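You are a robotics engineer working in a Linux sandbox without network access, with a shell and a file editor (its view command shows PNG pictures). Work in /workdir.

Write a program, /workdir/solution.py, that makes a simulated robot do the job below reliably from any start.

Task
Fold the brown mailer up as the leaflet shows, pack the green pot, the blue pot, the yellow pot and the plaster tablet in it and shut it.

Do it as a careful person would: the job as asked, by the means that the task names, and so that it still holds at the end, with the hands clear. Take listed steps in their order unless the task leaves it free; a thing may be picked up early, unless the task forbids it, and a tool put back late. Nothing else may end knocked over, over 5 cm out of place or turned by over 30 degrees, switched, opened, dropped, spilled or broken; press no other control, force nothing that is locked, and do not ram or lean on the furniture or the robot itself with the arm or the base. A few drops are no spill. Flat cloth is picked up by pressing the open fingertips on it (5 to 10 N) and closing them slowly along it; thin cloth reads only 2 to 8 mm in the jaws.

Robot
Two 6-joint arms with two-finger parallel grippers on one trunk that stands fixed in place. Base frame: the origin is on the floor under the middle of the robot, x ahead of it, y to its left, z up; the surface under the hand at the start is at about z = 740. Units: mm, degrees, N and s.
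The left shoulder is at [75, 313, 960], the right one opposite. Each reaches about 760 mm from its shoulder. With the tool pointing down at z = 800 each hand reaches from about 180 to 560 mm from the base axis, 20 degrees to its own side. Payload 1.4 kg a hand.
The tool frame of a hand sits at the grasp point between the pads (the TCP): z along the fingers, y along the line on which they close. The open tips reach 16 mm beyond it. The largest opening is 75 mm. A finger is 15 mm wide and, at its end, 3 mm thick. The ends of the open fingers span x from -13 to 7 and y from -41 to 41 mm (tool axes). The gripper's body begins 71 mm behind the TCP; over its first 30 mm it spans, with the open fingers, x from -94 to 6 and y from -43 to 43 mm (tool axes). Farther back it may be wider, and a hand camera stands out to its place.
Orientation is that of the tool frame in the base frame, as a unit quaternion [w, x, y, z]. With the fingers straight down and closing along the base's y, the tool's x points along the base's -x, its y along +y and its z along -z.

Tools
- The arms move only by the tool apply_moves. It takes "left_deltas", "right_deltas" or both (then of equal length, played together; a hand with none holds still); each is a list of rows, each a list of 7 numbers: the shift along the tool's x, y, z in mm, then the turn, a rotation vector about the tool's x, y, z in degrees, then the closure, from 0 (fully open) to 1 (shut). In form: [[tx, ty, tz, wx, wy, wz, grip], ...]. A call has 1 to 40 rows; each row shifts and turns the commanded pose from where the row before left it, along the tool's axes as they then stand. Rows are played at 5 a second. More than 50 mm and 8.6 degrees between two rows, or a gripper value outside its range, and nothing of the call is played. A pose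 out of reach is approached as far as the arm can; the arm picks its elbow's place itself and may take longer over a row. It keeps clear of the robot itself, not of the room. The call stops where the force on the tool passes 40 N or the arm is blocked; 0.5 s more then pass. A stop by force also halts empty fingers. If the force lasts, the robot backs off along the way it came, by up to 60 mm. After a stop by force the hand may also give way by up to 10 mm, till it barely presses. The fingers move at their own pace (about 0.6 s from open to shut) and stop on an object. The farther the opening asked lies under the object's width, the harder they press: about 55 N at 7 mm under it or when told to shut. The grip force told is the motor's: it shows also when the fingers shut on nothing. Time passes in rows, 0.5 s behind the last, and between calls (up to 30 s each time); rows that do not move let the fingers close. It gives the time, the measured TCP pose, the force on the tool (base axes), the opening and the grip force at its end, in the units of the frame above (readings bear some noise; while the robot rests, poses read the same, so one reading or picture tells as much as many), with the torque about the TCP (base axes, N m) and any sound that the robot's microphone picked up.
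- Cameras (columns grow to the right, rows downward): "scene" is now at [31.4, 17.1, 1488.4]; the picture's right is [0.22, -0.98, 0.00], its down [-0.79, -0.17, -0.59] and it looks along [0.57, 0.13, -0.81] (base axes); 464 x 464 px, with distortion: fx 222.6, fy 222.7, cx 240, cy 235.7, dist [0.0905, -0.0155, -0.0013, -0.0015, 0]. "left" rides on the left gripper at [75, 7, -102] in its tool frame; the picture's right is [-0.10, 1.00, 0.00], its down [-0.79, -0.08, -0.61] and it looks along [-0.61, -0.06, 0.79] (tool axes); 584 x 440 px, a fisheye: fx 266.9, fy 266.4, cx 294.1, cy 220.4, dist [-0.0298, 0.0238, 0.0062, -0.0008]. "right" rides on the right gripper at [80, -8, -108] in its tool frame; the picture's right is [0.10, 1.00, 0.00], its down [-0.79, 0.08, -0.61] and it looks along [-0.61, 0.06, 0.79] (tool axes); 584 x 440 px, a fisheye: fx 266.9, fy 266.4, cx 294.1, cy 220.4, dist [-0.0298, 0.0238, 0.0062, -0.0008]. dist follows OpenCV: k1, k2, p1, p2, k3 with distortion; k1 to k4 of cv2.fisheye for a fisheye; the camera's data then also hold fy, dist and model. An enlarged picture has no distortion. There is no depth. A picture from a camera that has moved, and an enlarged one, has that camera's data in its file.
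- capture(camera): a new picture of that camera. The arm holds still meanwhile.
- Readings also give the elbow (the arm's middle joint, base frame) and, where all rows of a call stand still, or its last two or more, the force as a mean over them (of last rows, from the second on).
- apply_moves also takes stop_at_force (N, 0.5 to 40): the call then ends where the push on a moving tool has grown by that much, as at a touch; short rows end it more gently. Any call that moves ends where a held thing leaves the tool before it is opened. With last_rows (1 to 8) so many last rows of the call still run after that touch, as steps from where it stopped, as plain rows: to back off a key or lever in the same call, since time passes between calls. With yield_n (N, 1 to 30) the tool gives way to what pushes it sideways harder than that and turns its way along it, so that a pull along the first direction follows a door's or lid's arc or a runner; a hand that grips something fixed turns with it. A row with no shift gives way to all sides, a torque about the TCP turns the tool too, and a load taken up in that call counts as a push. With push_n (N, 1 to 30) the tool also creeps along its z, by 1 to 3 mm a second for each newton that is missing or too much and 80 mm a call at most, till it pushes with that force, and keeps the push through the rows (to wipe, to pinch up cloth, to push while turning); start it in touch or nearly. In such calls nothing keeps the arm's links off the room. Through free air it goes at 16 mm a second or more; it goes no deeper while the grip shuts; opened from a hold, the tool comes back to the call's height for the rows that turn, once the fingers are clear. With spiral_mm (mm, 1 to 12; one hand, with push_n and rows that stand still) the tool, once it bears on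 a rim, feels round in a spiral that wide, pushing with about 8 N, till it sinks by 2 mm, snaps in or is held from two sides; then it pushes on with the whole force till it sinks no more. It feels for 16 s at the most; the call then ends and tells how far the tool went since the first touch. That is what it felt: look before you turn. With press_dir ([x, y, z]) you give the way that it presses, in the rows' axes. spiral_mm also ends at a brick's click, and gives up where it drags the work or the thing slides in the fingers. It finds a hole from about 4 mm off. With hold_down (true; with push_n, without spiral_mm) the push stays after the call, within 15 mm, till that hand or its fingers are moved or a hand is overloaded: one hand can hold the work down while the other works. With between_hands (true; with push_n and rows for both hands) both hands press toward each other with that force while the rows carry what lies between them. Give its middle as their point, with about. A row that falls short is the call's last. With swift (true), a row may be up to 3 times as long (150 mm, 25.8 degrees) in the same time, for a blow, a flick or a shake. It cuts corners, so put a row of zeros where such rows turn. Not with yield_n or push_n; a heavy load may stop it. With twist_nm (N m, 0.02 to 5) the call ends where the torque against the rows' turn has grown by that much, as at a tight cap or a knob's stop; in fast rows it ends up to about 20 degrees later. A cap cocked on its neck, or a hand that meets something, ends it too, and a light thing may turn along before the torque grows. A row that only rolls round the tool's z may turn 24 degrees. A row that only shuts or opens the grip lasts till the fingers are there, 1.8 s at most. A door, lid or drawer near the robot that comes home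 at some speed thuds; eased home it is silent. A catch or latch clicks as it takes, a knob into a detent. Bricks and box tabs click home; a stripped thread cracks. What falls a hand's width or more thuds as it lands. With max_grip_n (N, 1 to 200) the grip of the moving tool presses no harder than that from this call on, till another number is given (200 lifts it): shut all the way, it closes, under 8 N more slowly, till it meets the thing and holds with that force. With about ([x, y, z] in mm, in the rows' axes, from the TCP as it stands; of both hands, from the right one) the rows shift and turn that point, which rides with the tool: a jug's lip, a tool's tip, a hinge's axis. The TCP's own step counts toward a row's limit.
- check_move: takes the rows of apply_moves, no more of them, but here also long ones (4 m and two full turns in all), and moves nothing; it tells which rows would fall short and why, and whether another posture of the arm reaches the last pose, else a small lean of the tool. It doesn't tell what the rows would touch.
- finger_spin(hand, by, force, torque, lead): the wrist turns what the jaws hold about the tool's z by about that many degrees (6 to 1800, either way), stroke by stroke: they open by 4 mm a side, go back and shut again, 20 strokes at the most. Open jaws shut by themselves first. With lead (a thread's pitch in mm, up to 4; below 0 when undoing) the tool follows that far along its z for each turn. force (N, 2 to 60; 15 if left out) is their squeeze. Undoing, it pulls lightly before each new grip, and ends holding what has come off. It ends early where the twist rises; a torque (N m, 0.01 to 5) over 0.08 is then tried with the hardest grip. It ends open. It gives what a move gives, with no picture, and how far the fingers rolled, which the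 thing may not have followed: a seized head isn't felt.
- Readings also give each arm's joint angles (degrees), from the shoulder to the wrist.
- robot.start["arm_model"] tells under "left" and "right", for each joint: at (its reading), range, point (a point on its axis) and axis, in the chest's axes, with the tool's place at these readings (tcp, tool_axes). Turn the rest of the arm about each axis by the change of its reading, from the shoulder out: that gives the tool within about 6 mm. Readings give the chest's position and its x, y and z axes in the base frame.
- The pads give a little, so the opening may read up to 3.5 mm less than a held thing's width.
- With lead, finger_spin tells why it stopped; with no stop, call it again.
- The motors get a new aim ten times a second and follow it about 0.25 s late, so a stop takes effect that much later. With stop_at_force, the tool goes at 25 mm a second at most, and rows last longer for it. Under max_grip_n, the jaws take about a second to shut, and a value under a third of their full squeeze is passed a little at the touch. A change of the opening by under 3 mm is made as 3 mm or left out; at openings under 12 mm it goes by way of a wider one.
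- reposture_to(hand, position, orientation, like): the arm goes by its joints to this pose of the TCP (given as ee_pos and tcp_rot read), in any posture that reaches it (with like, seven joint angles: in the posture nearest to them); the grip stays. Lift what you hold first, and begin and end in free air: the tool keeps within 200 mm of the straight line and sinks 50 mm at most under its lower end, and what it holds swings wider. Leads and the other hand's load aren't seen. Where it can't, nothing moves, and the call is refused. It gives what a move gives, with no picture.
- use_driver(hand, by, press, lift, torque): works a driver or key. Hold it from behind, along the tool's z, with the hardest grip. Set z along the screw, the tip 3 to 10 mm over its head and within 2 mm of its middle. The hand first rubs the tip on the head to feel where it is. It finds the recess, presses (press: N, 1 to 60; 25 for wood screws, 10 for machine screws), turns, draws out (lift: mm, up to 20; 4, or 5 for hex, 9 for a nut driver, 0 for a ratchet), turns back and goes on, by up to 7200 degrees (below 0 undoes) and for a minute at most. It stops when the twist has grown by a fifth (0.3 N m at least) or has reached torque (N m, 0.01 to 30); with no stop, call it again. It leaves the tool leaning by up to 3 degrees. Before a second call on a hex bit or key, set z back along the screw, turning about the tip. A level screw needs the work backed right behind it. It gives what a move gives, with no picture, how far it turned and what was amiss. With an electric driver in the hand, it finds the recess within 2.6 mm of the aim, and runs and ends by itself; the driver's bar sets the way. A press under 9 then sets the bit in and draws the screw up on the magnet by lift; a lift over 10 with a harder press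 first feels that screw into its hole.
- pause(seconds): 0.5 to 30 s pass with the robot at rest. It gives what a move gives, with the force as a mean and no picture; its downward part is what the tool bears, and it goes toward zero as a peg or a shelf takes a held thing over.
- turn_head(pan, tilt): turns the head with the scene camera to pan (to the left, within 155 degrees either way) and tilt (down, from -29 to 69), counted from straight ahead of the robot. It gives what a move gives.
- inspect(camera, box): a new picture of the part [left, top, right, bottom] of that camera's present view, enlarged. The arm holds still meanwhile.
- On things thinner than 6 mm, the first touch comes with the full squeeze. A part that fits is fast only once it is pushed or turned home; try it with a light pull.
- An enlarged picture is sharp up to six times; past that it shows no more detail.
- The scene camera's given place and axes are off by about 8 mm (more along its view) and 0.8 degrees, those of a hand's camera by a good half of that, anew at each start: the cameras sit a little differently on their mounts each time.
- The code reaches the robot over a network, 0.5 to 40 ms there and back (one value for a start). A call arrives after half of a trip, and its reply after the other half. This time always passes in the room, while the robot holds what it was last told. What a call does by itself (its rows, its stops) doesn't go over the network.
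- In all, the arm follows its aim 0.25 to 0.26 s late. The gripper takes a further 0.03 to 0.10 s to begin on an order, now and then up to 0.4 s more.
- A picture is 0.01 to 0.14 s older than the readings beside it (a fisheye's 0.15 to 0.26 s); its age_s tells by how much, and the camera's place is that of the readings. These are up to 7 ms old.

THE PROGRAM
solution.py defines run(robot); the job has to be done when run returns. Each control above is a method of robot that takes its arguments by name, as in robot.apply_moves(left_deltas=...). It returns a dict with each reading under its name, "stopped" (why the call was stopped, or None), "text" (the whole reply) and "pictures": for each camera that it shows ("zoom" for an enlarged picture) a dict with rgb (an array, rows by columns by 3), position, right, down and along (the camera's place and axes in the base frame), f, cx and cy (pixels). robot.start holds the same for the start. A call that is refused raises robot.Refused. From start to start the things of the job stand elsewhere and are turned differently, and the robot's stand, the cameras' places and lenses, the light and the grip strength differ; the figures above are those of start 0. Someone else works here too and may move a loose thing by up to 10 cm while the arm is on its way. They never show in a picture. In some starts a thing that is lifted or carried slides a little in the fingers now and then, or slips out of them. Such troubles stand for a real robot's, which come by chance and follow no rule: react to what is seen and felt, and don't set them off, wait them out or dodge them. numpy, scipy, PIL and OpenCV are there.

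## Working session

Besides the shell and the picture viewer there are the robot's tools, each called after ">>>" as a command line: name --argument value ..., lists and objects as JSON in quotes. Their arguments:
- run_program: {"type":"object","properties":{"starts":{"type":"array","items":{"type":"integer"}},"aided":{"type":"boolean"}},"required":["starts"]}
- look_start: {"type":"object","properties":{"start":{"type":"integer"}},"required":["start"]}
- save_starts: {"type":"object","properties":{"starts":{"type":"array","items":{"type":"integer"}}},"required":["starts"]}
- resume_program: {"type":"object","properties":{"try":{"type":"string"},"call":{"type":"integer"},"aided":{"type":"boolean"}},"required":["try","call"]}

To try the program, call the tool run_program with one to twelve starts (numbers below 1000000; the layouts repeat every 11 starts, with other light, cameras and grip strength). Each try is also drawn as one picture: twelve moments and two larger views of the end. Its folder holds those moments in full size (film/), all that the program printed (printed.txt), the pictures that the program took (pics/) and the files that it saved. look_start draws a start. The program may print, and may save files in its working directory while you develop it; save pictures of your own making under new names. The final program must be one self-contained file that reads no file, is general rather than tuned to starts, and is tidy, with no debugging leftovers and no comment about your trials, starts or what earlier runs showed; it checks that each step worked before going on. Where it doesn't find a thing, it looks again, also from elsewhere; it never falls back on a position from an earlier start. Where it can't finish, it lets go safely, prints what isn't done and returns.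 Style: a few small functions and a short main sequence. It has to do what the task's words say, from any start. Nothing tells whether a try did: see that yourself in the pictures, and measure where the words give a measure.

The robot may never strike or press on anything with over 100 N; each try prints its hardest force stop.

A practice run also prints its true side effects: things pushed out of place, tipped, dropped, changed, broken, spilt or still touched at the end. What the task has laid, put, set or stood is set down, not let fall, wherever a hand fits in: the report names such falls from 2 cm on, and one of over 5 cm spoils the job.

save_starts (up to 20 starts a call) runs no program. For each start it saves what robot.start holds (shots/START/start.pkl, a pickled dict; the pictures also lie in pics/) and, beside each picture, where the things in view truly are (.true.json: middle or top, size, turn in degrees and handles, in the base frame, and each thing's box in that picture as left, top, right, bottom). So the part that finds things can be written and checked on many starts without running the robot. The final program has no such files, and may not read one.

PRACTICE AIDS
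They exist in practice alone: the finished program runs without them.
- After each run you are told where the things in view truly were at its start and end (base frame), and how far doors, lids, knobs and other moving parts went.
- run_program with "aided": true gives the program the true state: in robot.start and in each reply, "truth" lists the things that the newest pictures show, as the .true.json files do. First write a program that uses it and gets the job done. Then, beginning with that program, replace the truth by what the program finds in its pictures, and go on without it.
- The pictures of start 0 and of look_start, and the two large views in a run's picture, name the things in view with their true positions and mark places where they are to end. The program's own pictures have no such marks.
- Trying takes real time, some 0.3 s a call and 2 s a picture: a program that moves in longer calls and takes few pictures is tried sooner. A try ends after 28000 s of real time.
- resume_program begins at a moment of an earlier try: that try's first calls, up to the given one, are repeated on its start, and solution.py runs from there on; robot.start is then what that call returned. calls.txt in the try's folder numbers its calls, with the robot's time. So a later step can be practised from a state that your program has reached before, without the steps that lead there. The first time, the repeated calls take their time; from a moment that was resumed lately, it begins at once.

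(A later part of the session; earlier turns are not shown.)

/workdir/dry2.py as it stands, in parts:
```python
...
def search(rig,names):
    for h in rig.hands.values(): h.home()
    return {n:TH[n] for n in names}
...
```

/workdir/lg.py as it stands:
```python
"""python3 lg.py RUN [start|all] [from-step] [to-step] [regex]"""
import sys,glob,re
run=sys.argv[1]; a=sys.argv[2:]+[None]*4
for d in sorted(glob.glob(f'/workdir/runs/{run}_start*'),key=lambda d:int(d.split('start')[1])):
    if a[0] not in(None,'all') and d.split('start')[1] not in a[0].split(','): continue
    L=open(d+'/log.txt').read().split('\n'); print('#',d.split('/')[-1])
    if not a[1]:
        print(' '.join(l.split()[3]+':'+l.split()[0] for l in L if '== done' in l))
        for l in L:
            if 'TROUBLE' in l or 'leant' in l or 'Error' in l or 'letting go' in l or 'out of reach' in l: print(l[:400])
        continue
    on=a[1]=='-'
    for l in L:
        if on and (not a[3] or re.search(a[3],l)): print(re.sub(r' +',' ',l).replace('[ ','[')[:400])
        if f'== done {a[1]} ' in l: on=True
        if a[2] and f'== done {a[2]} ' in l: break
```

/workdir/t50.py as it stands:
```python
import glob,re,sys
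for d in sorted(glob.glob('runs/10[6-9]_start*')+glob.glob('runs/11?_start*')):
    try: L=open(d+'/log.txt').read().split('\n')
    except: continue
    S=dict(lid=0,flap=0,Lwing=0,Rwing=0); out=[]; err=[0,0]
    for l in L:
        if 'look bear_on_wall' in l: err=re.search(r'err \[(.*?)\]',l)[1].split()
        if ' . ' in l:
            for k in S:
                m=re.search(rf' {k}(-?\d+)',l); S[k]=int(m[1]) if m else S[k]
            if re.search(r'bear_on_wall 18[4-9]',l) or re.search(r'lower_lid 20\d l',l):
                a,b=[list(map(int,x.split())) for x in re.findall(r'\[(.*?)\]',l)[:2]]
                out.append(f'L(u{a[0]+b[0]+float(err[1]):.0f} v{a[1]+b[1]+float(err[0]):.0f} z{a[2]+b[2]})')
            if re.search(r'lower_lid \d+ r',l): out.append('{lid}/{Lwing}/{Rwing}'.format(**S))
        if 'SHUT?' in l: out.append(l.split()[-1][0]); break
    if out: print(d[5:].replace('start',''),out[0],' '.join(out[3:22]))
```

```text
truly, at the start (base frame, mm): brown mailer middle [400.0, -27.0, 741.0], turned -118.0 degrees; green pot middle [348.0, 265.0, 754.0], turned 46.0 degrees; brown mailer inside top [404.0, -28.0, 743.0], turned -118.0 degrees; blue pot middle [561.0, 302.0, 754.0], turned 134.0 degrees; yellow pot middle [297.0, -377.0, 754.0], turned 50.0 degrees; plaster tablet middle [426.0, -240.0, 750.0], turned -130.0 degrees; brown mailer right front ear middle [279.0, -99.0, 741.0], turned to -0.0 degrees (shut 90.0, open 0.0); brown mailer right outer wall middle [340.0, -140.0, 741.0], turned to -0.0 degrees (shut 90.0, open 0.0); brown mailer right wall top middle [326.0, -166.0, 741.0], turned to 0.0 degrees (shut 90.0, open 0.0); brown mailer right inner wall middle [313.0, -191.0, 741.0], turned to 0.0 degrees (shut 90.0, open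 0.0); brown mailer left front ear middle [392.0, 115.0, 741.0], turned to -0.0 degrees (shut 90.0, open 0.0); brown mailer front wall middle [334.0, 8.0, 741.0], turned to 0.0 degrees (shut 90.0, open 0.0); brown mailer right back ear middle [408.0, -168.0, 741.0], turned to 0.0 degrees (shut 90.0, open 0.0); brown mailer left outer wall middle [461.0, 87.0, 741.0], turned to -0.0 degrees (shut 90.0, open 0.0); brown mailer left wall top middle [474.0, 113.0, 741.0], turned to 0.0 degrees (shut 90.0, open 0.0); brown mailer back wall middle [466.0, -62.0, 741.0], turned to -0.0 degrees (shut 90.0, open 0.0)
truly, at the end (base frame, mm): brown mailer middle [386.0, -8.0, 741.0], turned -93.0 degrees; green pot middle [390.0, -69.0, 757.0], turned -35.0 degrees; brown mailer inside top [390.0, -8.0, 743.0], turned -93.0 degrees; blue pot middle [389.0, -32.0, 757.0], turned 42.0 degrees; yellow pot middle [383.0, 3.0, 757.0], turned -161.0 degrees; plaster tablet middle [390.0, 37.0, 753.0], turned -4.0 degrees; tall blue weir middle [450.0, -450.0, 784.0], turned -90.0 degrees; low green weir middle [450.0, -410.0, 774.0], turned -90.0 degrees; middle yellow weir middle [450.0, -490.0, 779.0], turned -90.0 degrees; trap lid middle [338.0, -645.0, 753.0], turned -90.0 degrees; brown mailer right wall top middle [381.0, -108.0, 793.0], turned to 83.5 degrees (shut 90.0, open 0.0); brown mailer right front ear middle [353.0, -106.0, 766.0], turned to 89.4 degrees (shut 90.0, open 0.0); brown mailer right outer wall middle [381.0, -111.0, 767.0], turned to 89.5 degrees (shut 90.0, open 0.0); brown mailer right inner wall middle [381.0, -104.0, 769.0], turned to 95.6 degrees (shut 90.0, open 0.0); brown mailer right lid wing middle [382.0, -97.0, 772.0], turned to 97.4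 degrees (shut 90.0, open 0.0); brown mailer left wall top middle [392.0, 92.0, 793.0], turned to 80.6 degrees (shut 90.0, open 0.0)
truly, parts that move: brown mailer right front ear turns from 90 (shut) to 0 (open) degrees: -0 at the start, -0 to 172 on the way, 89.4 at the end; brown mailer right outer wall turns from 90 (shut) to 0 (open) degrees: -0 at the start, -0 to 91 on the way, 89.5 at the end; brown mailer right wall top turns from 90 (shut) to 0 (open) degrees: 0 at the start, 0 to 95.3 on the way, 83.5 at the end; brown mailer right inner wall turns from 90 (shut) to 0 (open) degrees: 0 at the start, 0 to 109.3 on the way, 95.6 at the end; brown mailer left front ear turns from 90 (shut) to 0 (open) degrees: -0 at the start, -0 to 172 on the way, 89.4 at the end; brown mailer front wall turns from 90 (shut) to 0 (open) degrees: 0 at the start, 0 to 90.2 on the way, 89 at the end; brown mailer right back ear turns from 90 (shut) to 0 (open) degrees: 0 at the start, 0 to 168.2 on the way, 89.4 at the end; brown mailer left outer wall turns from 90 (shut) to 0 (open) degrees: -0 at the start, -1.7 to 90.8 on the way, 89.5 at the end
all done
last shut fails clear wing shut

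start 117: the program ran to its end; ended at 833 s after 567 calls; force stops 0; side effects: none; picture: runs/110_start117/film.png
truly, at the start (base frame, mm): brown mailer middle [482.0, 59.0, 741.0], turned 135.0 degrees; green pot middle [510.0, 243.0, 754.0], turned 5.0 degrees; brown mailer inside top [479.0, 56.0, 743.0], turned 135.0 degrees; blue pot middle [626.0, 227.0, 754.0], turned -115.0 degrees; yellow pot middle [387.0, -287.0, 754.0], turned 50.0 degrees; plaster tablet middle [547.0, -275.0, 750.0], turned -179.0 degrees; tall blue weir middle [550.0, -500.0, 784.0], turned -90.0 degrees; low green weir middle [550.0, -460.0, 774.0], turned -90.0 degrees; middle yellow weir middle [550.0, -540.0, 779.0], turned -90.0 degrees; trap lid middle [438.0, -695.0, 753.0], turned -90.0 degrees; brown mailer right inner wall middle [349.0, 190.0, 741.0], turned to 0.0 degrees (shut 90.0, open 0.0); brown mailer right front ear middle [447.0, 196.0, 741.0], turned to -0.0 degrees (shut 90.0, open 0.0); brown mailer right wall top middle [369.0, 170.0, 741.0], turned to 0.0 degrees (shut 90.0, open 0.0); plate middle [730.0, 590.0, 831.0], turned 90.0 degrees; brown mailer right outer wall middle [390.0, 150.0, 741.0], turned to -0.0 degrees (shut 90.0, open 0.0); brown mailer tuck flap middle [329.0, -95.0, 741.0], turned to -0.0 degrees (shut 90.0, open 0.0)
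truly, at the end (base frame, mm): brown mailer middle [409.0, -44.0, 741.0], turned -93.0 degrees; green pot middle [410.0, -105.0, 757.0], turned -77.0 degrees; brown mailer inside top [413.0, -45.0, 743.0], turned -93.0 degrees; blue pot middle [410.0, -69.0, 757.0], turned 166.0 degrees; yellow pot middle [417.0, -33.0, 757.0], turned 132.0 degrees; plaster tablet middle [415.0, 1.0, 753.0], turned 176.0 degrees; low green weir middle [550.0, -460.0, 774.0], turned -90.0 degrees; tall blue weir middle [550.0, -500.0, 784.0], turned -90.0 degrees; brown mailer right wall top middle [404.0, -144.0, 793.0], turned to 80.9 degrees (shut 90.0, open 0.0); brown mailer right front ear middle [376.0, -143.0, 766.0], turned to 89.4 degrees (shut 90.0, open 0.0); brown mailer right outer wall middle [404.0, -148.0, 767.0], turned to 89.5 degrees (shut 90.0, open 0.0); middle yellow weir middle [550.0, -540.0, 779.0], turned -90.0 degrees; brown mailer right inner wall middle [404.0, -141.0, 769.0], turned to 98.2 degrees (shut 90.0, open 0.0); brown mailer right lid wing middle [405.0, -134.0, 772.0], turned to 96.4 degrees (shut 90.0, open 0.0); trap lid middle [438.0, -695.0, 753.0], turned -90.0 degrees; brown mailer left wall top middle [414.0, 56.0, 793.0], turned to 81.2 degrees (shut 90.0, open 0.0)
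truly, parts that move: brown mailer right inner wall turns from 90 (shut) to 0 (open) degrees: 0 at the start, 0 to 109.2 on the way, 98.2 at the end; brown mailer right front ear turns from 90 (shut) to 0 (open) degrees: -0 at the start, -0 to 172 on the way, 89.4 at the end; brown mailer right wall top turns from 90 (shut) to 0 (open) degrees: 0 at the start, 0 to 95.1 on the way, 80.9 at the end; brown mailer right outer wall turns from 90 (shut) to 0 (open) degrees: -0 at the start, -0 to 91 on the way, 89.5 at the end; brown mailer tuck flap turns from 90 (shut) to 0 (open) degrees: -0 at the start, -2.2 to 126.4 on the way, 88.2 at the end; brown mailer right back ear turns from 90 (shut) to 0 (open) degrees: 0 at the start, 0 to 171.9 on the way, 89.4 at the end; brown mailer right lid wing turns from 90 (shut) to 0 (open) degrees: 0 at the start, 0 to 167.8 on the way, 96.4 at the end; brown mailer left lid wing turns from 90 (shut) to 0 (open) degrees: 0 at the start, -0.1 to 169 on the way, 99.3 at the end
all done
last shut fails

start 118: the program ran to its end; ended at 889 s after 538 calls; force stops 0; side effects: none; picture: runs/110_start118/film.png
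truly, at the start (base frame, mm): brown mailer middle [362.0, 94.0, 741.0], turned -127.0 degrees; green pot middle [274.0, 293.0, 754.0], turned 148.0 degrees; brown mailer inside top [365.0, 92.0, 743.0], turned -127.0 degrees; blue pot middle [394.0, 297.0, 754.0], turned 88.0 degrees; yellow pot middle [589.0, -264.0, 754.0], turned 10.0 degrees; plaster tablet middle [337.0, -213.0, 750.0], turned 156.0 degrees; brown mailer right wall top middle [267.0, -33.0, 741.0], turned to 0.0 degrees (shut 90.0, open 0.0); brown mailer right inner wall middle [251.0, -55.0, 741.0], turned to 0.0 degrees (shut 90.0, open 0.0); brown mailer left front ear middle [375.0, 235.0, 741.0], turned to -0.0 degrees (shut 90.0, open 0.0); brown mailer right outer wall middle [285.0, -9.0, 741.0], turned to -0.0 degrees (shut 90.0, open 0.0); brown mailer right back ear middle [348.0, -47.0, 741.0], turned to 0.0 degrees (shut 90.0, open 0.0); brown mailer right front ear middle [231.0, 41.0, 741.0], turned to -0.0 degrees (shut 90.0, open 0.0); brown mailer left outer wall middle [439.0, 198.0, 741.0], turned to -0.0 degrees (shut 90.0, open 0.0); brown mailer left wall top middle [456.0, 221.0, 741.0], turned to 0.0 degrees (shut 90.0, open 0.0); brown mailer left inner wall middle [472.0, 243.0, 741.0], turned to 0.0 degrees (shut 90.0, open 0.0); brown mailer front wall middle [302.0, 138.0, 741.0], turned to 0.0 degrees (shut 90.0, open 0.0)
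truly, at the end (base frame, mm): brown mailer middle [400.0, 23.0, 741.0], turned -90.0 degrees; green pot middle [400.0, -36.0, 757.0], turned -17.0 degrees; brown mailer inside top [404.0, 23.0, 743.0], turned -90.0 degrees; blue pot middle [401.0, 1.0, 757.0], turned 0.0 degrees; yellow pot middle [403.0, 39.0, 757.0], turned 93.0 degrees; plaster tablet middle [405.0, 74.0, 753.0], turned 178.0 degrees; tall blue weir middle [450.0, -400.0, 784.0], turned -90.0 degrees; middle yellow weir middle [450.0, -440.0, 779.0], turned -90.0 degrees; low green weir middle [450.0, -360.0, 774.0], turned -90.0 degrees; trap lid middle [338.0, -595.0, 753.0], turned -90.0 degrees; brown mailer left wall top middle [401.0, 123.0, 793.0], turned to 80.4 degrees (shut 90.0, open 0.0); brown mailer left front ear middle [373.0, 123.0, 766.0], turned to 89.4 degrees (shut 90.0, open 0.0); brown mailer left outer wall middle [401.0, 127.0, 767.0], turned to 89.5 degrees (shut 90.0, open 0.0); brown mailer left inner wall middle [401.0, 119.0, 769.0], turned to 98.7 degrees (shut 90.0, open 0.0); brown mailer left lid wing middle [402.0, 111.0, 772.0], turned to 103.0 degrees (shut 90.0, open 0.0); trap tank middle [520.0, -609.0, 792.0], turned -90.0 degrees
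truly, parts that move: brown mailer right wall top turns from 90 (shut) to 0 (open) degrees: 0 at the start, 0 to 93.9 on the way, 87 at the end; brown mailer right inner wall turns from 90 (shut) to 0 (open) degrees: 0 at the start, 0 to 109.8 on the way, 92.2 at the end; brown mailer left front ear turns from 90 (shut) to 0 (open) degrees: -0 at the start, -0 to 172 on the way, 89.4 at the end; brown mailer right outer wall turns from 90 (shut) to 0 (open) degrees: -0 at the start, -0 to 91.7 on the way, 89.4 at the end; brown mailer right back ear turns from 90 (shut) to 0 (open) degrees: 0 at the start, 0 to 172 on the way, 89.4 at the end; brown mailer right front ear turns from 90 (shut) to 0 (open) degrees: -0 at the start, -0.7 to 172 on the way, 89.4 at the end; brown mailer left outer wall turns from 90 (shut) to 0 (open) degrees: -0 at the start, -1.6 to 90.8 on the way, 89.5 at the end; brown mailer left wall top turns from 90 (shut) to 0 (open) degrees: 0 at the start, 0 to 98.1 on the way, 80.4 at the end
all done
last shut fails shut

start 119: the program ran to its end; ended at 748 s after 485 calls; force stops 0; side effects: none; picture: runs/110_start119/film.png
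truly, at the start (base frame, mm): brown mailer middle [374.0, 130.0, 741.0], turned -73.0 degrees; green pot middle [277.0, 379.0, 754.0], turned 16.0 degrees; brown mailer inside top [378.0, 131.0, 743.0], turned -73.0 degrees; blue pot middle [415.0, 406.0, 754.0], turned 127.0 degrees; yellow pot middle [312.0, -234.0, 754.0], turned 88.0 degrees; plaster tablet middle [337.0, -110.0, 750.0], turned -118.0 degrees; brown mailer left inner wall middle [321.0, 308.0, 741.0], turned to 0.0 degrees (shut 90.0, open 0.0); brown mailer left wall top middle [329.0, 281.0, 741.0], turned to 0.0 degrees (shut 90.0, open 0.0); brown mailer right front ear middle [339.0, -7.0, 741.0], turned to -0.0 degrees (shut 90.0, open 0.0); brown mailer left front ear middle [269.0, 225.0, 741.0], turned to -0.0 degrees (shut 90.0, open 0.0); brown mailer left outer wall middle [337.0, 254.0, 741.0], turned to -0.0 degrees (shut 90.0, open 0.0); brown mailer front wall middle [303.0, 109.0, 741.0], turned to 0.0 degrees (shut 90.0, open 0.0); brown mailer left back ear middle [409.0, 267.0, 741.0], turned to 0.0 degrees (shut 90.0, open 0.0); brown mailer right outer wall middle [411.0, 6.0, 741.0], turned to -0.0 degrees (shut 90.0, open 0.0); brown mailer right wall top middle [419.0, -21.0, 741.0], turned to 0.0 degrees (shut 90.0, open 0.0); brown mailer right inner wall middle [427.0, -48.0, 741.0], turned to 0.0 degrees (shut 90.0, open 0.0)
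truly, at the end (base frame, mm): brown mailer middle [403.0, 29.0, 741.0], turned -97.0 degrees; green pot middle [405.0, -30.0, 757.0], turned -146.0 degrees; brown mailer inside top [407.0, 28.0, 743.0], turned -97.0 degrees; blue pot middle [409.0, 6.0, 757.0], turned 13.0 degrees; yellow pot middle [405.0, 43.0, 757.0], turned 111.0 degrees; plaster tablet middle [410.0, 79.0, 753.0], turned -8.0 degrees; middle yellow weir middle [450.0, -390.0, 779.0], turned -90.0 degrees; tall blue weir middle [450.0, -350.0, 784.0], turned -90.0 degrees; trap lid middle [338.0, -545.0, 753.0], turned -90.0 degrees; low green weir middle [450.0, -310.0, 774.0], turned -90.0 degrees; brown mailer left wall top middle [415.0, 128.0, 792.0], turned to 91.7 degrees (shut 90.0, open 0.0); trap tank middle [520.0, -559.0, 792.0], turned -90.0 degrees; brown mailer left outer wall middle [416.0, 132.0, 767.0], turned to 89.4 degrees (shut 90.0, open 0.0); brown mailer left inner wall middle [415.0, 125.0, 768.0], turned to 87.5 degrees (shut 90.0, open 0.0); brown mailer left lid wing middle [414.0, 117.0, 772.0], turned to 101.3 degrees (shut 90.0, open 0.0); brown mailer right wall top middle [391.0, -71.0, 793.0], turned to 81.2 degrees (shut 90.0, open 0.0)
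truly, parts that move: brown mailer left inner wall turns from 90 (shut) to 0 (open) degrees: 0 at the start, 0 to 107.5 on the way, 87.5 at the end; brown mailer left wall top turns from 90 (shut) to 0 (open) degrees: 0 at the start, 0 to 98.1 on the way, 91.7 at the end; brown mailer right front ear turns from 90 (shut) to 0 (open) degrees: -0 at the start, -0 to 172 on the way, 89.4 at the end; brown mailer left front ear turns from 90 (shut) to 0 (open) degrees: -0 at the start, -0 to 172 on the way, 89.4 at the end; brown mailer left outer wall turns from 90 (shut) to 0 (open) degrees: -0 at the start, -1.7 to 90.8 on the way, 89.4 at the end; brown mailer front wall turns from 90 (shut) to 0 (open) degrees: 0 at the start, 0 to 89.6 on the way, 89 at the end; brown mailer left back ear turns from 90 (shut) to 0 (open) degrees: 0 at the start, -5.7 to 172 on the way, 89.4 at the end; brown mailer right outer wall turns from 90 (shut) to 0 (open) degrees: -0 at the start, -0 to 91.4 on the way, 89.5 at the end
all done
last shut fails tablet

start 120: the program ran to its end; ended at 965 s after 637 calls; force stops 0; side effects: none; picture: runs/110_start120/film.png
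truly, at the start (base frame, mm): brown mailer middle [557.0, -10.0, 741.0], turned 61.0 degrees; green pot middle [452.0, 253.0, 754.0], turned 21.0 degrees; brown mailer inside top [553.0, -8.0, 743.0], turned 61.0 degrees; blue pot middle [337.0, 216.0, 754.0], turned 168.0 degrees; yellow pot middle [463.0, -281.0, 754.0], turned 83.0 degrees; plaster tablet middle [375.0, -225.0, 750.0], turned -108.0 degrees; brown mailer tuck flap middle [367.0, 95.0, 741.0], turned to -0.0 degrees (shut 90.0, open 0.0); brown mailer lid middle [428.0, 61.0, 741.0], turned to -0.0 degrees (shut 90.0, open 0.0); brown mailer left lid wing middle [374.0, -35.0, 741.0], turned to 0.0 degrees (shut 90.0, open 0.0); brown mailer left back ear middle [434.0, -80.0, 741.0], turned to 0.0 degrees (shut 90.0, open 0.0); brown mailer right lid wing middle [481.0, 158.0, 741.0], turned to 0.0 degrees (shut 90.0, open 0.0); brown mailer left inner wall middle [466.0, -173.0, 741.0], turned to 0.0 degrees (shut 90.0, open 0.0); brown mailer left wall top middle [480.0, -148.0, 741.0], turned to 0.0 degrees (shut 90.0, open 0.0); brown mailer back wall middle [492.0, 26.0, 741.0], turned to -0.0 degrees (shut 90.0, open 0.0); brown mailer left outer wall middle [494.0, -123.0, 741.0], turned to -0.0 degrees (shut 90.0, open 0.0); brown mailer right back ear middle [552.0, 131.0, 741.0], turned to 0.0 degrees (shut 90.0, open 0.0)
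truly, at the end (base frame, mm): brown mailer middle [401.0, -30.0, 741.0], turned -95.0 degrees; green pot middle [402.0, -88.0, 757.0], turned -59.0 degrees; brown mailer inside top [405.0, -31.0, 743.0], turned -95.0 degrees; blue pot middle [401.0, -52.0, 757.0], turned 98.0 degrees; yellow pot middle [403.0, -15.0, 757.0], turned -178.0 degrees; plaster tablet middle [408.0, 20.0, 753.0], turned -8.0 degrees; low green weir middle [500.0, -460.0, 774.0], turned -90.0 degrees; tall blue weir middle [500.0, -500.0, 784.0], turned -90.0 degrees; middle yellow weir middle [500.0, -540.0, 779.0], turned -90.0 degrees; brown mailer right wall top middle [391.0, -130.0, 793.0], turned to 83.0 degrees (shut 90.0, open 0.0); brown mailer right front ear middle [363.0, -127.0, 766.0], turned to 89.4 degrees (shut 90.0, open 0.0); brown mailer right outer wall middle [391.0, -133.0, 767.0], turned to 89.5 degrees (shut 90.0, open 0.0); brown mailer right inner wall middle [392.0, -126.0, 769.0], turned to 96.2 degrees (shut 90.0, open 0.0); brown mailer right lid wing middle [393.0, -120.0, 772.0], turned to 97.2 degrees (shut 90.0, open 0.0); trap lid middle [388.0, -695.0, 753.0], turned -90.0 degrees; brown mailer left wall top middle [410.0, 70.0, 793.0], turned to 80.9 degrees (shut 90.0, open 0.0)
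truly, parts that move: brown mailer tuck flap turns from 90 (shut) to 0 (open) degrees: -0 at the start, -0.8 to 128.1 on the way, 88.2 at the end; brown mailer lid turns from 90 (shut) to 0 (open) degrees: -0 at the start, -2.9 to 91.3 on the way, 91.3 at the end; brown mailer left lid wing turns from 90 (shut) to 0 (open) degrees: 0 at the start, -0.1 to 168.9 on the way, 100.6 at the end; brown mailer left back ear turns from 90 (shut) to 0 (open) degrees: 0 at the start, -6 to 172 on the way, 89.4 at the end; brown mailer right lid wing turns from 90 (shut) to 0 (open) degrees: 0 at the start, 0 to 169.5 on the way, 97.2 at the end; brown mailer left inner wall turns from 90 (shut) to 0 (open) degrees: 0 at the start, 0 to 108 on the way, 98.2 at the end; brown mailer left wall top turns from 90 (shut) to 0 (open) degrees: 0 at the start, 0 to 98.4 on the way, 80.9 at the end; brown mailer back wall turns from 90 (shut) to 0 (open) degrees: -0 at the start, -0 to 140.4 on the way, 91.5 at the end
all done
last shut fails rollL wing
```

```bash
cd /workdir; grep -H "MODE\|TROUBLE\|INJECTED" runs/110_start*/log.txt | sed 's/runs.110_start//; s/.log.txt//' | grep -v PRINT | cut -c1-130; for d in runs/110_start*; do echo ${d:14} $(grep POLAR $d/log.txt | awk '{printf "%s%s/%s ",$3,$4,$5}'); done; sed -i "s/'runs\/10\[6-9\]_start\*')+glob.glob(//; s/bear_on_wall 18\[4-9\]/bear_on_wall 18[8-9]/; s/lower_lid 20.d l/lead_flap_in \\\\d+ l/; s/lower_lid .d+ r/lead_flap_in \\\\d+ r/; s/{lid}\/{Lwing}\/{Rwing}/{lid}\/{flap}/" t50.py; python3 t50.py
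```

```text
110:0@0 MODE 
111:0@0 MODE stall
111:310@534 TROUBLE tablet stopped in row 10 (right hand): the held thing left the tool; the commanded pose is now th
111:438@691 INJECTED stall
112:0@0 MODE stall
112:403@641 INJECTED stall
113:0@0 MODE 
113:336@366 TROUBLE walls the mailer does not slide
113:498@672 TROUBLE rollL the left wall does not roll
114:0@0 MODE sweepright
114:79@130 TROUBLE walls stopped in row 11 (right hand): the arm was blocked (hand on something outside); the comma
114:107@168 TROUBLE walls stopped in row 11 (right hand): the arm was blocked (hand on something outside); the comma
114:121@193 TROUBLE walls stopped in row 11 (right hand): the arm was blocked (hand on something outside); the comma
115:0@0 MODE 
116:0@0 MODE sweepleft
116:54@96 TROUBLE clear stopped in row 6 (right hand): the held thing left the tool; the commanded pose is now the
116:366@614 TROUBLE wing the right wing does not stay in
116:437@713 TROUBLE shut INJECTED
117:0@0 MODE 
118:0@0 MODE sweepleft
118:411@694 TROUBLE shut INJECTED
119:0@0 MODE stall
119:305@536 TROUBLE tablet the plaster tablet is not in the hand
119:441@696 INJECTED stall
120:0@0 MODE sweepright
120:305@491 TROUBLE rollL the left wall does not roll
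120:474@750 TROUBLE wing INJECTED
110 r30/3 r29/35 r39/68 r28/88 r28/106 l27/-1 l26/20 l39/69 l33/85 l32/106
111 r31/2 r30/40 r35/67 r30/86 r29/110 l27/1 l26/21 l36/67 l35/85 l32/102
112 r31/0 r30/35 r39/70 r28/85 r27/109 l28/0 l27/27 l40/68 l33/85 l32/103
113 r32/6 r32/36 r35/67 r31/88 r29/109 l29/6 l29/36 l35/65 l37/84 l30/105
114
115 r29/2 r30/31 r36/64 r36/88 r32/108 l30/-2 l30/34 l38/69 l33/84 l31/103
116 r29/0 r30/34 r45/78 r30/87 r26/104 r29/22 r35/48 r34/66 r26/85 r27/104 l32/4 l35/44 l31/63 l34/87 l32/22 l32/41 l35/69 l29/89 l29/103
117 r30/7 r30/36 r34/65 r35/84 r30/107 l32/3 l31/40 l34/66 l31/85 l28/110
118 r31/2 r33/40 r39/70 r29/88 r27/107 l31/3 l30/33 l36/68 l33/83 l35/24 l31/42 l34/70 l29/85 l27/103
119 r31/5 r33/45 r37/68 r27/85 r27/108 l30/4 l31/31 l35/66 l36/86 l31/107
120 r31/8 r32/36 r35/65 r33/85 r33/28 r32/41 r35/68 r29/84 r28/104 l31/2 l29/34 l38/68 l29/83 l28/107
110_110 L(u118 v-30 z75) 12/118 19/118 32/118 40/118 L(u94 v-28 z55) 55/114 55/114 63/114 71/110 71/112 T
110_111 L(u112 v-20 z75) 12/115 18/118 26/118 34/118 L(u90 v-13 z53) 67/116 67/116 67/116 71/116 71/116 T
110_112 L(u111 v-24 z76) 11/118 18/118 L(u85 v-24 z56) 32/118 32/118 43/118 L(u86 v-24 z53) 59/111 59/111 63/117 69/117 72/117 T
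110_113 L(u117 v-36 z76) 13/118 19/118 L(u101 v-35 z53) 32/118 32/118 46/118 L(u101 v-36 z51) 56/118 56/118 61/118 70/118 72/118 T
110_115 L(u117 v-31 z75) 14/117 19/117 29/117 42/117 52/117 L(u92 v-25 z58) 63/114 63/114 69/108 L(u92 v-22 z58) 69/108 69/108 T
110_116 L(u115 v-32 z76) 12/115 18/118 26/118 42/118 61/114 64/114 68/114 72/114 T
110_117 L(u115 v-32 z75) 12/117 17/117 25/120 44/113 L(u94 v-27 z57) 64/106 64/106 68/106 72/106 72/114 T
110_118 L(u113 v-33 z77) 14/118 21/118 L(u93 v-35 z59) 37/118 37/118 47/118 L(u94 v-35 z59) 60/110 60/110 65/113 70/113 73/115 T
110_119 L(u110 v-23 z77) 12/116 16/116 29/116 42/116 59/116 62/116 66/116 70/116 T
110_120 L(u118 v-31 z77) 11/118 17/118 26/118 43/118 L(u94 v-26 z57) 61/110 61/110 64/110 69/110 72/110 T
```

```bash
cd /workdir && python3 lg.py 110 114 clear walls | cut -c1-170 | head -90; sed -n '/^def get_under/,/^def fold_ears/p' src/h_fold.py | head -130
```

```text
# 110_start114
62@108 look raise_walls - q0.97 [489 74 -117] err [-0.2 0.1 0. ] 
63@108 look lay_square - q0.97 [489 74 -117] err [-0.3 -0.1 0. ] 
64@112 . slide 271 l [-1 -113 55] off [-5 2 -2] w0.0 F 4 
65@116 . slide 271 r [106 204 55] off [-3 -2 3] w0.0 F 7 
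66@118 . slide 272 l [-1 -113 -3] off [-3 -1 4] w0.0 F 8 
66@118 . slide 272 r [106 204 -3] off [-3 -2 8] w0.0 F 6 
67@120 . slide 274 l [-1 -85 -2] off [-3 -27 3] w0.0 F 13 
67@120 . slide 274 r [89 191 2] off [-3 2 9] w0.0 F 7 
68@120 look follows - q0.98 [488 76 -117] err [-0.5 -0. 0.6] 
69@121 . slide 274 l [-14 -83 4] off [-1 -8 -1] w0.0 F 2 
69@121 . slide 274 r [84 199 9] off [-4 2 9] w0.0 F 7 
70@121 look follows - q0.98 [492 67 -114] err [-0.2 0.7 1.1] 
71@122 . slide 274 l [-16 -90 1] off [1 0 2] w0.0 F 8 
71@122 . slide 274 r [78 193 15] off [-4 1 9] w0.0 F 7 
72@122 look follows - q0.97 [497 56 -112] err [0.4 -0.6 0.8] 
73@122 . slide 274 l [-16 -98 0] off [5 -1 4] w0.0 F 6 
73@122 . slide 274 r [71 187 22] off [-1 0 3] w0.0 F 12 
74@122 look follows - q0.97 [497 53 -111] err [-0.2 0.9 0.7] 
75@123 . slide 278 l [-16 -99 0] off [5 -2 3] w0.0 F 7 
75@123 . slide 278 r [72 186 22] off [-1 1 2] w0.0 F 6 
76@124 . slide 279 l [-10 -101 58] off [1 -1 -3] w0.0 F 6 
76@124 . slide 279 r [71 187 78] off [1 1 -3] w0.0 F 8 
77@124 look lay_square - q0.96 [497 50 -110] err [0.3 -0.3 0.3] 
78@126 . lift_front 107 r [42 88 70] off [-1 0 1] w0.0 F 4 
79@130 . lift_front 108 r [42 88 3] off [-4 1 6] w0.0 F 1 
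79@130 TROUBLE walls stopped in row 11 (right hand): the arm was blocked (hand on something outside); the comma
80@130 PRINT ('raising the front and back walls: stopped in row 11 (right hand): the arm was blocked (hand on something outside); the commanded pose is now the measured o
84@135 . withdraw 178 l [-5 -109 175] off [1 0 -3] w24.1 F 5 
85@138 . withdraw 179 l [257 -316 199] off [1 -1 0] w74.9 F 4 
87@142 . withdraw 178 r [85 83 115] off [1 -2 -3] w24.1 F 9 
88@146 . withdraw 179 r [493 -40 200] off [1 -1 2] w74.9 F 4 
89@146 look measure_anew - q0.97 [498 49 -110] err [-0.8 0.2 0.6] 
90@146 look raise_walls - q0.97 [498 49 -110] err [-0.9 0.1 0.6] 
91@146 look lay_square - q0.97 [498 49 -110] err [-1.1 0.1 0.6] 
92@150 . slide 271 l [161 65 55] off [-4 -4 -1] w0.0 F 13 
93@154 . slide 271 r [161 -65 55] off [-2 -1 1] w0.0 F 2 
94@156 . slide 272 l [161 65 -3] off [-3 0 7] w0.0 F 5 
94@156 . slide 272 r [161 -65 -3] off [-2 -1 3] w0.0 F 5 
95@157 . slide 274 l [147 51 -2] off [8 13 7] w0.0 F 2 
95@157 . slide 274 r [146 -50 -3] off [7 -9 3] w0.0 F 12 
96@157 look follows - q0.99 [498 49 -110] err [-1.1 0.1 0.6] 
97@158 . slide 274 l [149 41 -2] off [5 13 7] w0.0 F 1 
97@158 . slide 274 r [147 -52 -5] off [6 -7 5] w0.0 F 7 
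98@158 look follows - q0.99 [498 50 -110] err [-0.2 0.3 1. ] 
99@159 . slide 274 l [149 32 -2] off [4 14 7] w0.0 F 7 
99@159 . slide 274 r [148 -54 -2] off [6 -6 4] w0.0 F 7 
100@159 look follows - q0.99 [494 53 -108] err [-0.3 0.1 0.7] 
101@160 . slide 274 l [149 32 -3] off [5 13 8] w0.0 F 8 
101@160 . slide 274 r [149 -55 -1] off [6 -5 3] w0.0 F 6 
102@160 look follows - q0.99 [489 56 -106] err [-0.1 0.4 0.6] 
103@160 . slide 278 l [149 31 -3] off [5 13 8] w0.0 F 15 
103@160 . slide 278 r [151 -52 -2] off [4 -7 3] w0.0 F 6 
104@162 . slide 279 l [154 44 60] off [1 -2 -5] w0.0 F 4 
104@162 . slide 279 r [155 -59 57] off [0 -2 -1] w0.0 F 3 
105@162 look lay_square - q0.99 [482 60 -103] err [-0.5 -0.4 0.1] 
106@165 . lift_front 107 r [42 88 70] off [2 0 -3] w0.0 F 11 
107@168 . lift_front 108 r [42 88 3] off [-2 -1 5] w0.0 F 5 
107@168 TROUBLE walls stopped in row 11 (right hand): the arm was blocked (hand on something outside); the comma
108@168 PRINT ('raising the front and back walls: stopped in row 11 (right hand): the arm was blocked (hand on something outside); the commanded pose is now the measured 
112@173 . withdraw 178 l [150 32 171] off [1 -1 2] w24.1 F 6 
113@177 . withdraw 179 l [286 -266 200] off [-2 0 1] w74.9 F 4 
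115@180 . withdraw 178 r [84 82 116] off [0 -1 -3] w24.1 F 3 
116@185 . withdraw 179 r [492 -81 199] off [0 1 3] w74.9 F 5 
117@185 look measure_anew - q0.98 [483 59 -103] err [-0.3 -0.1 0.4] 
118@185 look raise_walls - q0.97 [483 59 -103] err [-0.3 -0.1 0.4] 
119@185 look lay_square - q0.97 [483 59 -103] err [-0.4 -0.1 0.4] 
120@190 . lift_front 107 r [42 88 70] off [-2 -2 6] w0.0 F 6 
121@193 . lift_front 108 r [42 88 3] off [-5 -4 6] w0.0 F 3 
121@193 TROUBLE walls stopped in row 11 (right hand): the arm was blocked (hand on something outside); the comma
122@193 PRINT ('raising the front and back walls: stopped in row 11 (right hand): the arm was blocked (hand on something outside); the commanded pose is now the measured 
127@199 . withdraw 178 r [83 79 115] off [1 -1 -5] w24.1 F 5 
128@204 . withdraw 179 r [491 -86 198] off [0 1 1] w74.9 F 4 
129@204 look measure_anew - q0.97 [485 57 -103] err [-0.5 0.1 0.6] 

def get_under(rig, u, push):
    """A fingertip of the left hand pushes on the front edge, lifts it by friction and rolls under it. Tells whether it did."""
    hand = rig.hands[L]

    def finger(p, angle=76, lean=-8, spin=15, force=NONE):
        return hand.at(p, turn(0, 0, -spin) @ wall_tool(angle, lean), 64, force, finger=-Y - Z)

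    hand.travel(finger((u, -116, 45)))
    rig.look(hand)
    hand.go(*(finger((u, -111, z), force=f * -Z) for z, f in ((10, 0), (6, 0), (2, 0), (-1, 3))))
    z = hand.tip()[2]
    hand.go(finger((u, -100, z), force=(0, 0, -3)), finger((u, -100, z), force=(0, push, -3)), step=8)
    touch = vec(0, hand.tip()[1] + 100, z)
    stops = (0,), (1,), (2,), (3,), (4, 76, 0), (5, 76, 15), (5, 76, 30), (6, 66, 30, 5), (8, 56, 30, 0), (11, 52, 30, 0)
    if touch[1] < 14:
        hand.go(*(finger(wall_point(u, a, a, 51) - 1.5 * slope(a + 90) + touch, *how, force=(.5 + a / 60) * slope(a + 90) - push * slope(a))
                  for a, *how in stops), step=4, slow=2)
    if hand.tip()[1] < -78:
        return True
    hand.go(shifted(hand.aim, 25 * Z)._replace(force=NONE))
    return False


def lift_front(rig):
    """The right hand holds the back wall down while the left one gets under the front edge and pinches it."""
    left, right, u = rig.hands[L], rig.hands[R], 42

    def press(z, force=0, spin=-55, u=42):
        return right.at((u, 88, z), turn(tilt, 0, 0) @ turn(0, 0, 10) @ turn(0, 25 + tilt * .7, 0) @ tool(-Z, heading(spin)), 0, (0, 0, -force))

    for tilt in range(0, 41, 4):
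        if right.reaches(press(3), 44):
            break
    right.travel(press(70))
    right.go(press(12), press(7), press(3), press(3, 22), step=25)
    pinched = any(get_under(rig, u, push) for push in vec(7, 7, 6.3, 6.6) - rig.tries * .5)
    if pinched:
        right.go(press(3, 16, -25), step=25)
        left.go(*(left.at(wall_point(u, a, a, r) - 1.5 * slope(a + 90), wall_tool(50, 30), w, (.5 + a / 60) * slope(a + 90) - push * slope(a), -Y - Z)
                  for a, r, w, push in ((15, 51, 64, 6), (20, 50, 58, 6), (28, 46, 50, 5), (36, 36, 42, 3), (44, 26, 34, 1), (50, 20, 30, 0))), step=8)
        left.go(*(left.at(wall_point(u, 50, 50, 20), wall_tool(50, 30), w, 1.5 * slope(140)) for w in (19, 7, 0, 0)))
        pinched = 1 < left.width() < 5
    right.go(press(5, 0, -25), press(60, 0, -25, 60), press(120, 0, -25, 220), step=30)
    right.home()
    require(pinched, 'the front edge did not come up')
    rig.holder = Holder(left, 30)
    rig.holder.u, rig.holder.r, rig.holder.shift = u, 20, NONE


def crease_back(rig, pitch):
    """The holder lifts the blank, lowers it on to its far end and turns the base over on to the back wall; then sets it down."""
    holder, work = rig.holder, work_places(rig)[1]
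    start, bent = holder.frame, rig.mailer.angles['front'] * .5

    def at(frame, pitch, angle, rise=0, press=0, back=0):
        return holder.at(pitch, angle, press, frame @ Pose((0, -back, rise)))

    def turned(t):
        return on_table(*work.p[:2], SQUARE + (ASKEW - SQUARE) * t)

    askew = turned(1)
    way = [at(between(start, askew @ Pose((0, -25, 0)), t), pitch + (85 - pitch) * t, 55 + (30 + bent) * t, 8 + 120 * t) for t in np.linspace(0, 1, 8)]
    way += [at(askew, 85 + 15 * t, 85 + 15 * t + bent, 128 * (1 - t), 0, 25 * (1 - t)) for t in np.linspace(.2, 1, 5)]
    holder.hand.go(*way, step=20)
    holder.hand.go(*(at(askew, a, min(a + bent, 156), 0, 6) for a in range(100, 141, 10)), at(askew, 147, 156, press=7))
    rig.wait(5)
    way = [at(askew, a, a, rise) for a, rise in ((135, 5), (120, 15), (105, 20), (90, 20), (75, 20))]
    way += [at(turned(1 - t), 70 - 50 * t, 75 + 15 * t, 12) for t in np.linspace(0, 1, 8)]
    holder.hand.go(*way, at(work, 8, 90, 5), step=20)
    holder.frame = work
    holder.go((0, 85, 8), step=8)
    rig.mailer = Mailer(work, rig.mailer.angles)
    rig.look(expect={'front': 85, 'back': 75}, doubt={'back': (0, 100)})
    rig.holder = Holder(holder.hand, holder.lean)


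def raise_walls(rig):
    """Leaflet 2: the front and back walls."""
    angles = rig.look()
    if angles['front'] < 20:
        rig.holder = None
        lay_square(rig)
        lift_front(rig)
        crease_back(rig, 50)
    if rig.mailer.angles['back'] < 66:
        hold_front(rig, rig.hands[L], 30, 40)
        crease_back(rig, 0)
    require(rig.mailer.angles['back'] > 62, 'the back wall does not stay up')


def fold_ear(rig, hand, wall):
    name, side = f'{hand.h} {wall} ear', -1 if wall == 'front' else 1
    flip, Q = vec(1, -side, 1), end_tool(33, 10 * (side < 0))

    def at(angle, r=32, gap=3, push=0, shift=NONE):
        hinge = vec(99.7, side * (49 + 18.5 / np.tan(np.radians(rig.mailer.angles[wall]))), 20)
        return hand.at(hinge + flip * (r * heading(angle) - gap * heading(angle + 90)) + shift, Q, 0, flip * push * heading(angle + 90))

    hand.travel(at(-45, 40, shift=vec(45, 0, 60)))
    rig.look(hand)
    hand.go(at(-45, 40, shift=vec(45, 0, 35)), at(-45, 40, shift=vec(45, 0, 10)), at(-45, 40), step=20)
    hand.go(at(-20, 36), *(at(a, min(32, 38 - a / 14), push=1.5) for a in (0, 15, 30, 45, 60, 75, 90, 110, 130, 150)), at(165, 26, 0, 2), step=10)
    rig.wait(3)
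    hand.go(*(at(a, 30, 8) for a in (115, 90, 60)), at(50, 30, 10, shift=vec(35, 0, 25)), at(50, 30, 10, shift=vec(70, 0, 50)), step=20)
    require(rig.look(hand, {name: 95}, {name: (0, 130)})[name] > 75, f'the {name} does not stay in')


def fold_ears(rig, h):
def get_under_left(rig):
    """The right hand tips the tray by its finished wall so that the left one gets under the other flap."""
    left, right = rig.hands[L], rig.hands[R]
    if right.width() > 15:
        pinch_wall(rig, right)
    left.travel(side_aim(left, 260, 60, 45, 0))
    rig.look(left)
    grip, foot = shifted(right.aim, -right.lag() * (1, 1, 0)), rig.mailer.pose((104, 0, 0))

    def tipped(angle, press=0):
        return grip._replace(pose=grip.pose.moved(np.r_[NONE, angle * rig.mailer.pose.Q[:, 1]], foot), force=-press * Z)

    right.go(tipped(5), tipped(11))
    left.go(*(side_aim(left, u, z, 45, 0) for u, z in ((228, 14), (194, 12), (190, 30))), step=10)
    right.go(tipped(4), tipped(0, 10))
    rig.look()


def roll_left(rig):
    left, right, clicks = rig.hands[L], rig.hands[R], rig.clicks
    if stands(rig, L):
        pinch_wall(rig, left)
```

```bash
cd /workdir && F='s/ (B|F|Lfe|Lbe|Rfe|Rbe|Lout|Rout|Lin|Rin|Ltop|Rtop|flap)-?[0-9]+(\/-?[0-9]+|\?)?//g'; python3 lg.py 110 116 tablet wing 'pinch_wing' | sed -E "$F" | cut -c1-100 | head -15;  python3 lg.py 110 112 wing shut 'pinch_wing' | sed -E "$F" | cut -c1-100 | head -15; cat > t52.py <<'E'
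import glob,re,numpy as np
rows=[]
for d in sorted(glob.glob('runs/110_start*')):
    cur=None
    for l in open(d+'/log.txt'):
        if re.search(r'\. pinch_wing \d+ . \[121 +67',l): cur=[];last=None
        if cur is None: continue
        if 'look pinch_wing' in l: q=float(re.search(r' q([\d.]+)',l)[1]); x,y,yaw=map(float,re.findall(r'\[(.*?)\]',l)[0].split())
        if '. pinch_wing' in l: off=list(map(int,re.findall(r'\[(.*?)\]',l)[1].split()))
        if 'POLAR' in l:
            cur.append(f'{off[0]:3d},{off[1]:3d} {x:.0f}/{yaw:.0f} q{q:.1f}')
            if len(cur)==4: print(d[-3:],l.split()[2],' | '.join(cur)); cur=None
E
python3 t52.py
```

```text
# 110_start116
341@590 . pinch_wing 96 r [195 72 140] off [1 -1 -1] w45.1 F 8 
343@590 look pinch_wing r q0.66 [397 -10 -90] err [-2.6 -1.2 -0.1]
344@592 . pinch_wing 98 r [121 67 98] off [0 -1 -3] w45.1 F 2 
345@594 . pinch_wing 102 r [121 40 98] off [-2 5 -3] w44.8 F 7 Rwing16
347@594 look pinch_wing r q0.63 [393 -9 -90] err [-5.5 0.5 0.4] Rwing22/16
348@595 . pinch_wing 102 r [117 26 100] off [-1 5 -3] w44.9 F 9 Rwing50
350@595 look pinch_wing r q0.58 [393 -8 -91] err [-4.1 0.4 -0.2] Rwing49
351@597 . pinch_wing 102 r [107 18 101] off [-6 -7 -1] w45.2 F 10 Rwing36
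353@597 look pinch_wing r q0.81 [397 -8 -91] err [-0.1 0.4 -0.2] Rwing71/36
354@598 . pinch_wing 102 r [100 24 99] off [-7 -4 5] w45.1 F 3 
356@598 look pinch_wing r q0.74 [396 -8 -91] err [-0.4 1.5 -0.2] Rwing94/34
357@600 . pinch_wing 102 r [91 24 94] off [-6 2 5] w45.2 F 3 Rwing27
359@600 look pinch_wing r q0.70 [396 -7 -91] err [-0.5 1.8 0.1] Rwing114/26
360@601 . pinch_wing 105 r [76 26 98] off [-4 7 4] w45.2 F 6 Rwing15
# 110_start112
344@577 . pinch_wing 96 l [195 72 140] off [0 -1 0] w45.2 F 4 
346@577 look pinch_wing l q0.72 [403 27 -90] err [-1.9 0.2 0.3] Rwing97
347@579 . pinch_wing 98 l [121 67 98] off [-1 -1 -6] w45.2 F 8 
348@581 . pinch_wing 102 l [121 40 98] off [-2 2 -5] w44.8 F 9 Lwing14
350@581 look pinch_wing l q0.65 [399 26 -89] err [-3.4 -0.9 -0.2] Lwing26/14 Rwing98
351@582 . pinch_wing 102 l [117 29 102] off [-1 6 -7] w44.8 F 9 Lwing38
353@582 look pinch_wing l q0.65 [398 24 -87] err [-0.6 -1.2 0.2] Lwing41 Rwing99
354@584 . pinch_wing 102 l [108 17 104] off [-2 -3 -4] w45.2 F 8 Lwing77
356@584 look pinch_wing l q0.79 [399 23 -88] err [0.3 -2.7 -0. ] Lwing75 Rwing101/98
357@585 . pinch_wing 102 l [97 20 103] off [-3 -1 -1] w45.2 F 7 Lwing99
359@585 look pinch_wing l q0.88 [401 22 -88] err [0.8 -3.7 -0.3] Lwing94/99 Rwing101/98
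360@587 . pinch_wing 102 l [87 21 100] off [-3 1 1] w45.2 F 10 Lwing121
362@587 look pinch_wing l q0.80 [402 21 -88] err [2.3 -4.6 -0.5] Lwing113/123 Rwing100
363@588 . pinch_wing 105 l [76 26 98] off [-3 5 3] w45.2 F 7 Lwing150
110 r  -1,  0 399/-91 q0.6 |  -1,  2 398/-91 q0.6 |  -2, -3 401/-91 q0.8 |  -4,  0 401/-91 q0.8
110 l  -4,  2 395/-89 q0.7 |  -2,  7 393/-87 q0.7 |  -4, -2 394/-87 q0.7 |  -5,  1 396/-87 q0.8
111 r   0, -3 403/-92 q0.6 |   0, -1 404/-92 q0.6 |  -1, -4 406/-92 q0.8 |  -1, -2 406/-92 q0.8
111 l  -1,  0 403/-89 q0.8 |   0,  6 402/-88 q0.9 |  -2,  0 402/-88 q0.9 |  -2,  0 404/-88 q0.9
112 r   0,  0 397/-92 q0.6 |   0,  2 397/-92 q0.6 |  -2, -5 400/-92 q0.8 |  -2, -1 400/-92 q0.7
112 l  -2,  2 399/-89 q0.7 |  -1,  6 398/-87 q0.7 |  -2, -3 399/-88 q0.8 |  -3, -1 401/-88 q0.9
113 r   0, -2 401/-91 q0.6 |   1,  0 402/-92 q0.7 |   0, -3 403/-92 q0.8 |  -2, -2 404/-92 q0.9
113 l  -2,  1 397/-90 q0.7 |  -2,  4 398/-90 q0.7 |  -3, -2 398/-90 q0.7 |  -3, -4 400/-90 q0.8
115 r  -2,  2 397/-91 q0.6 |   0,  6 398/-92 q0.8 |   0,  2 399/-92 q0.8 |  -3, -1 401/-92 q0.8
115 l   0,  0 394/-89 q0.6 |   1,  3 394/-88 q0.6 |  -2, -3 397/-88 q0.9 |  -1, -2 398/-89 q0.9
116 r  -2,  5 393/-90 q0.6 |  -1,  5 393/-91 q0.6 |  -6, -7 397/-91 q0.8 |  -7, -4 396/-91 q0.7
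116 r  -1, -1 392/-90 q0.7 |  -1, -5 394/-90 q0.7 |  -2, -6 395/-90 q0.7 |  -3, -1 396/-90 q0.8
116 l   1, -1 387/-89 q0.6 |   1,  0 392/-88 q0.9 |   0, -2 390/-89 q0.8 |  -2, -3 392/-89 q0.9
116 l   1,  0 390/-89 q0.7 |   2,  0 390/-89 q0.7 |  -2, -3 391/-89 q0.8 |  -3, -1 391/-89 q0.8
117 r  -2, -1 399/-92 q0.6 |  -1,  2 401/-92 q0.8 |  -2, -2 400/-92 q0.7 |  -1, -3 402/-92 q0.9
117 l   0, -3 398/-90 q0.7 |   0, -2 398/-89 q0.7 |  -1, -4 400/-89 q0.8 |  -1, -2 400/-90 q0.8
118 r   1, -1 394/-90 q0.6 |   2, -1 395/-90 q0.7 |   0, -7 397/-90 q0.8 |  -2, -4 397/-90 q0.8
118 l  -1, -1 390/-87 q0.7 |   0,  2 391/-86 q0.7 |  -1, -4 392/-86 q0.7 |  -1, -3 393/-87 q0.7
118 l   2, -1 392/-87 q0.7 |   1,  0 394/-87 q0.7 |  -2, -5 393/-87 q0.7 |  -3, -2 394/-87 q0.8
119 r   0,  0 401/-91 q0.6 |  -1, -2 402/-91 q0.6 |  -2, -6 404/-91 q0.8 |  -3, -1 404/-91 q0.8
119 l  -1,  1 399/-90 q0.7 |   2,  5 401/-89 q0.8 |   0, -1 400/-90 q0.7 |  -1, -4 401/-90 q0.8
120 r  -1,  0 405/-91 q0.6 |   1,  3 407/-92 q0.6 |   0, -2 406/-92 q0.7 |   0, -2 408/-92 q0.8
120 r   0, -1 406/-92 q0.7 |   1, -2 406/-92 q0.6 |  -1, -6 406/-92 q0.7 |  -2, -2 406/-91 q0.7
120 l  -1,  0 398/-91 q0.6 |  -1,  2 398/-90 q0.6 |  -2, -3 400/-90 q0.7 |  -1,  0 400/-90 q0.7
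```

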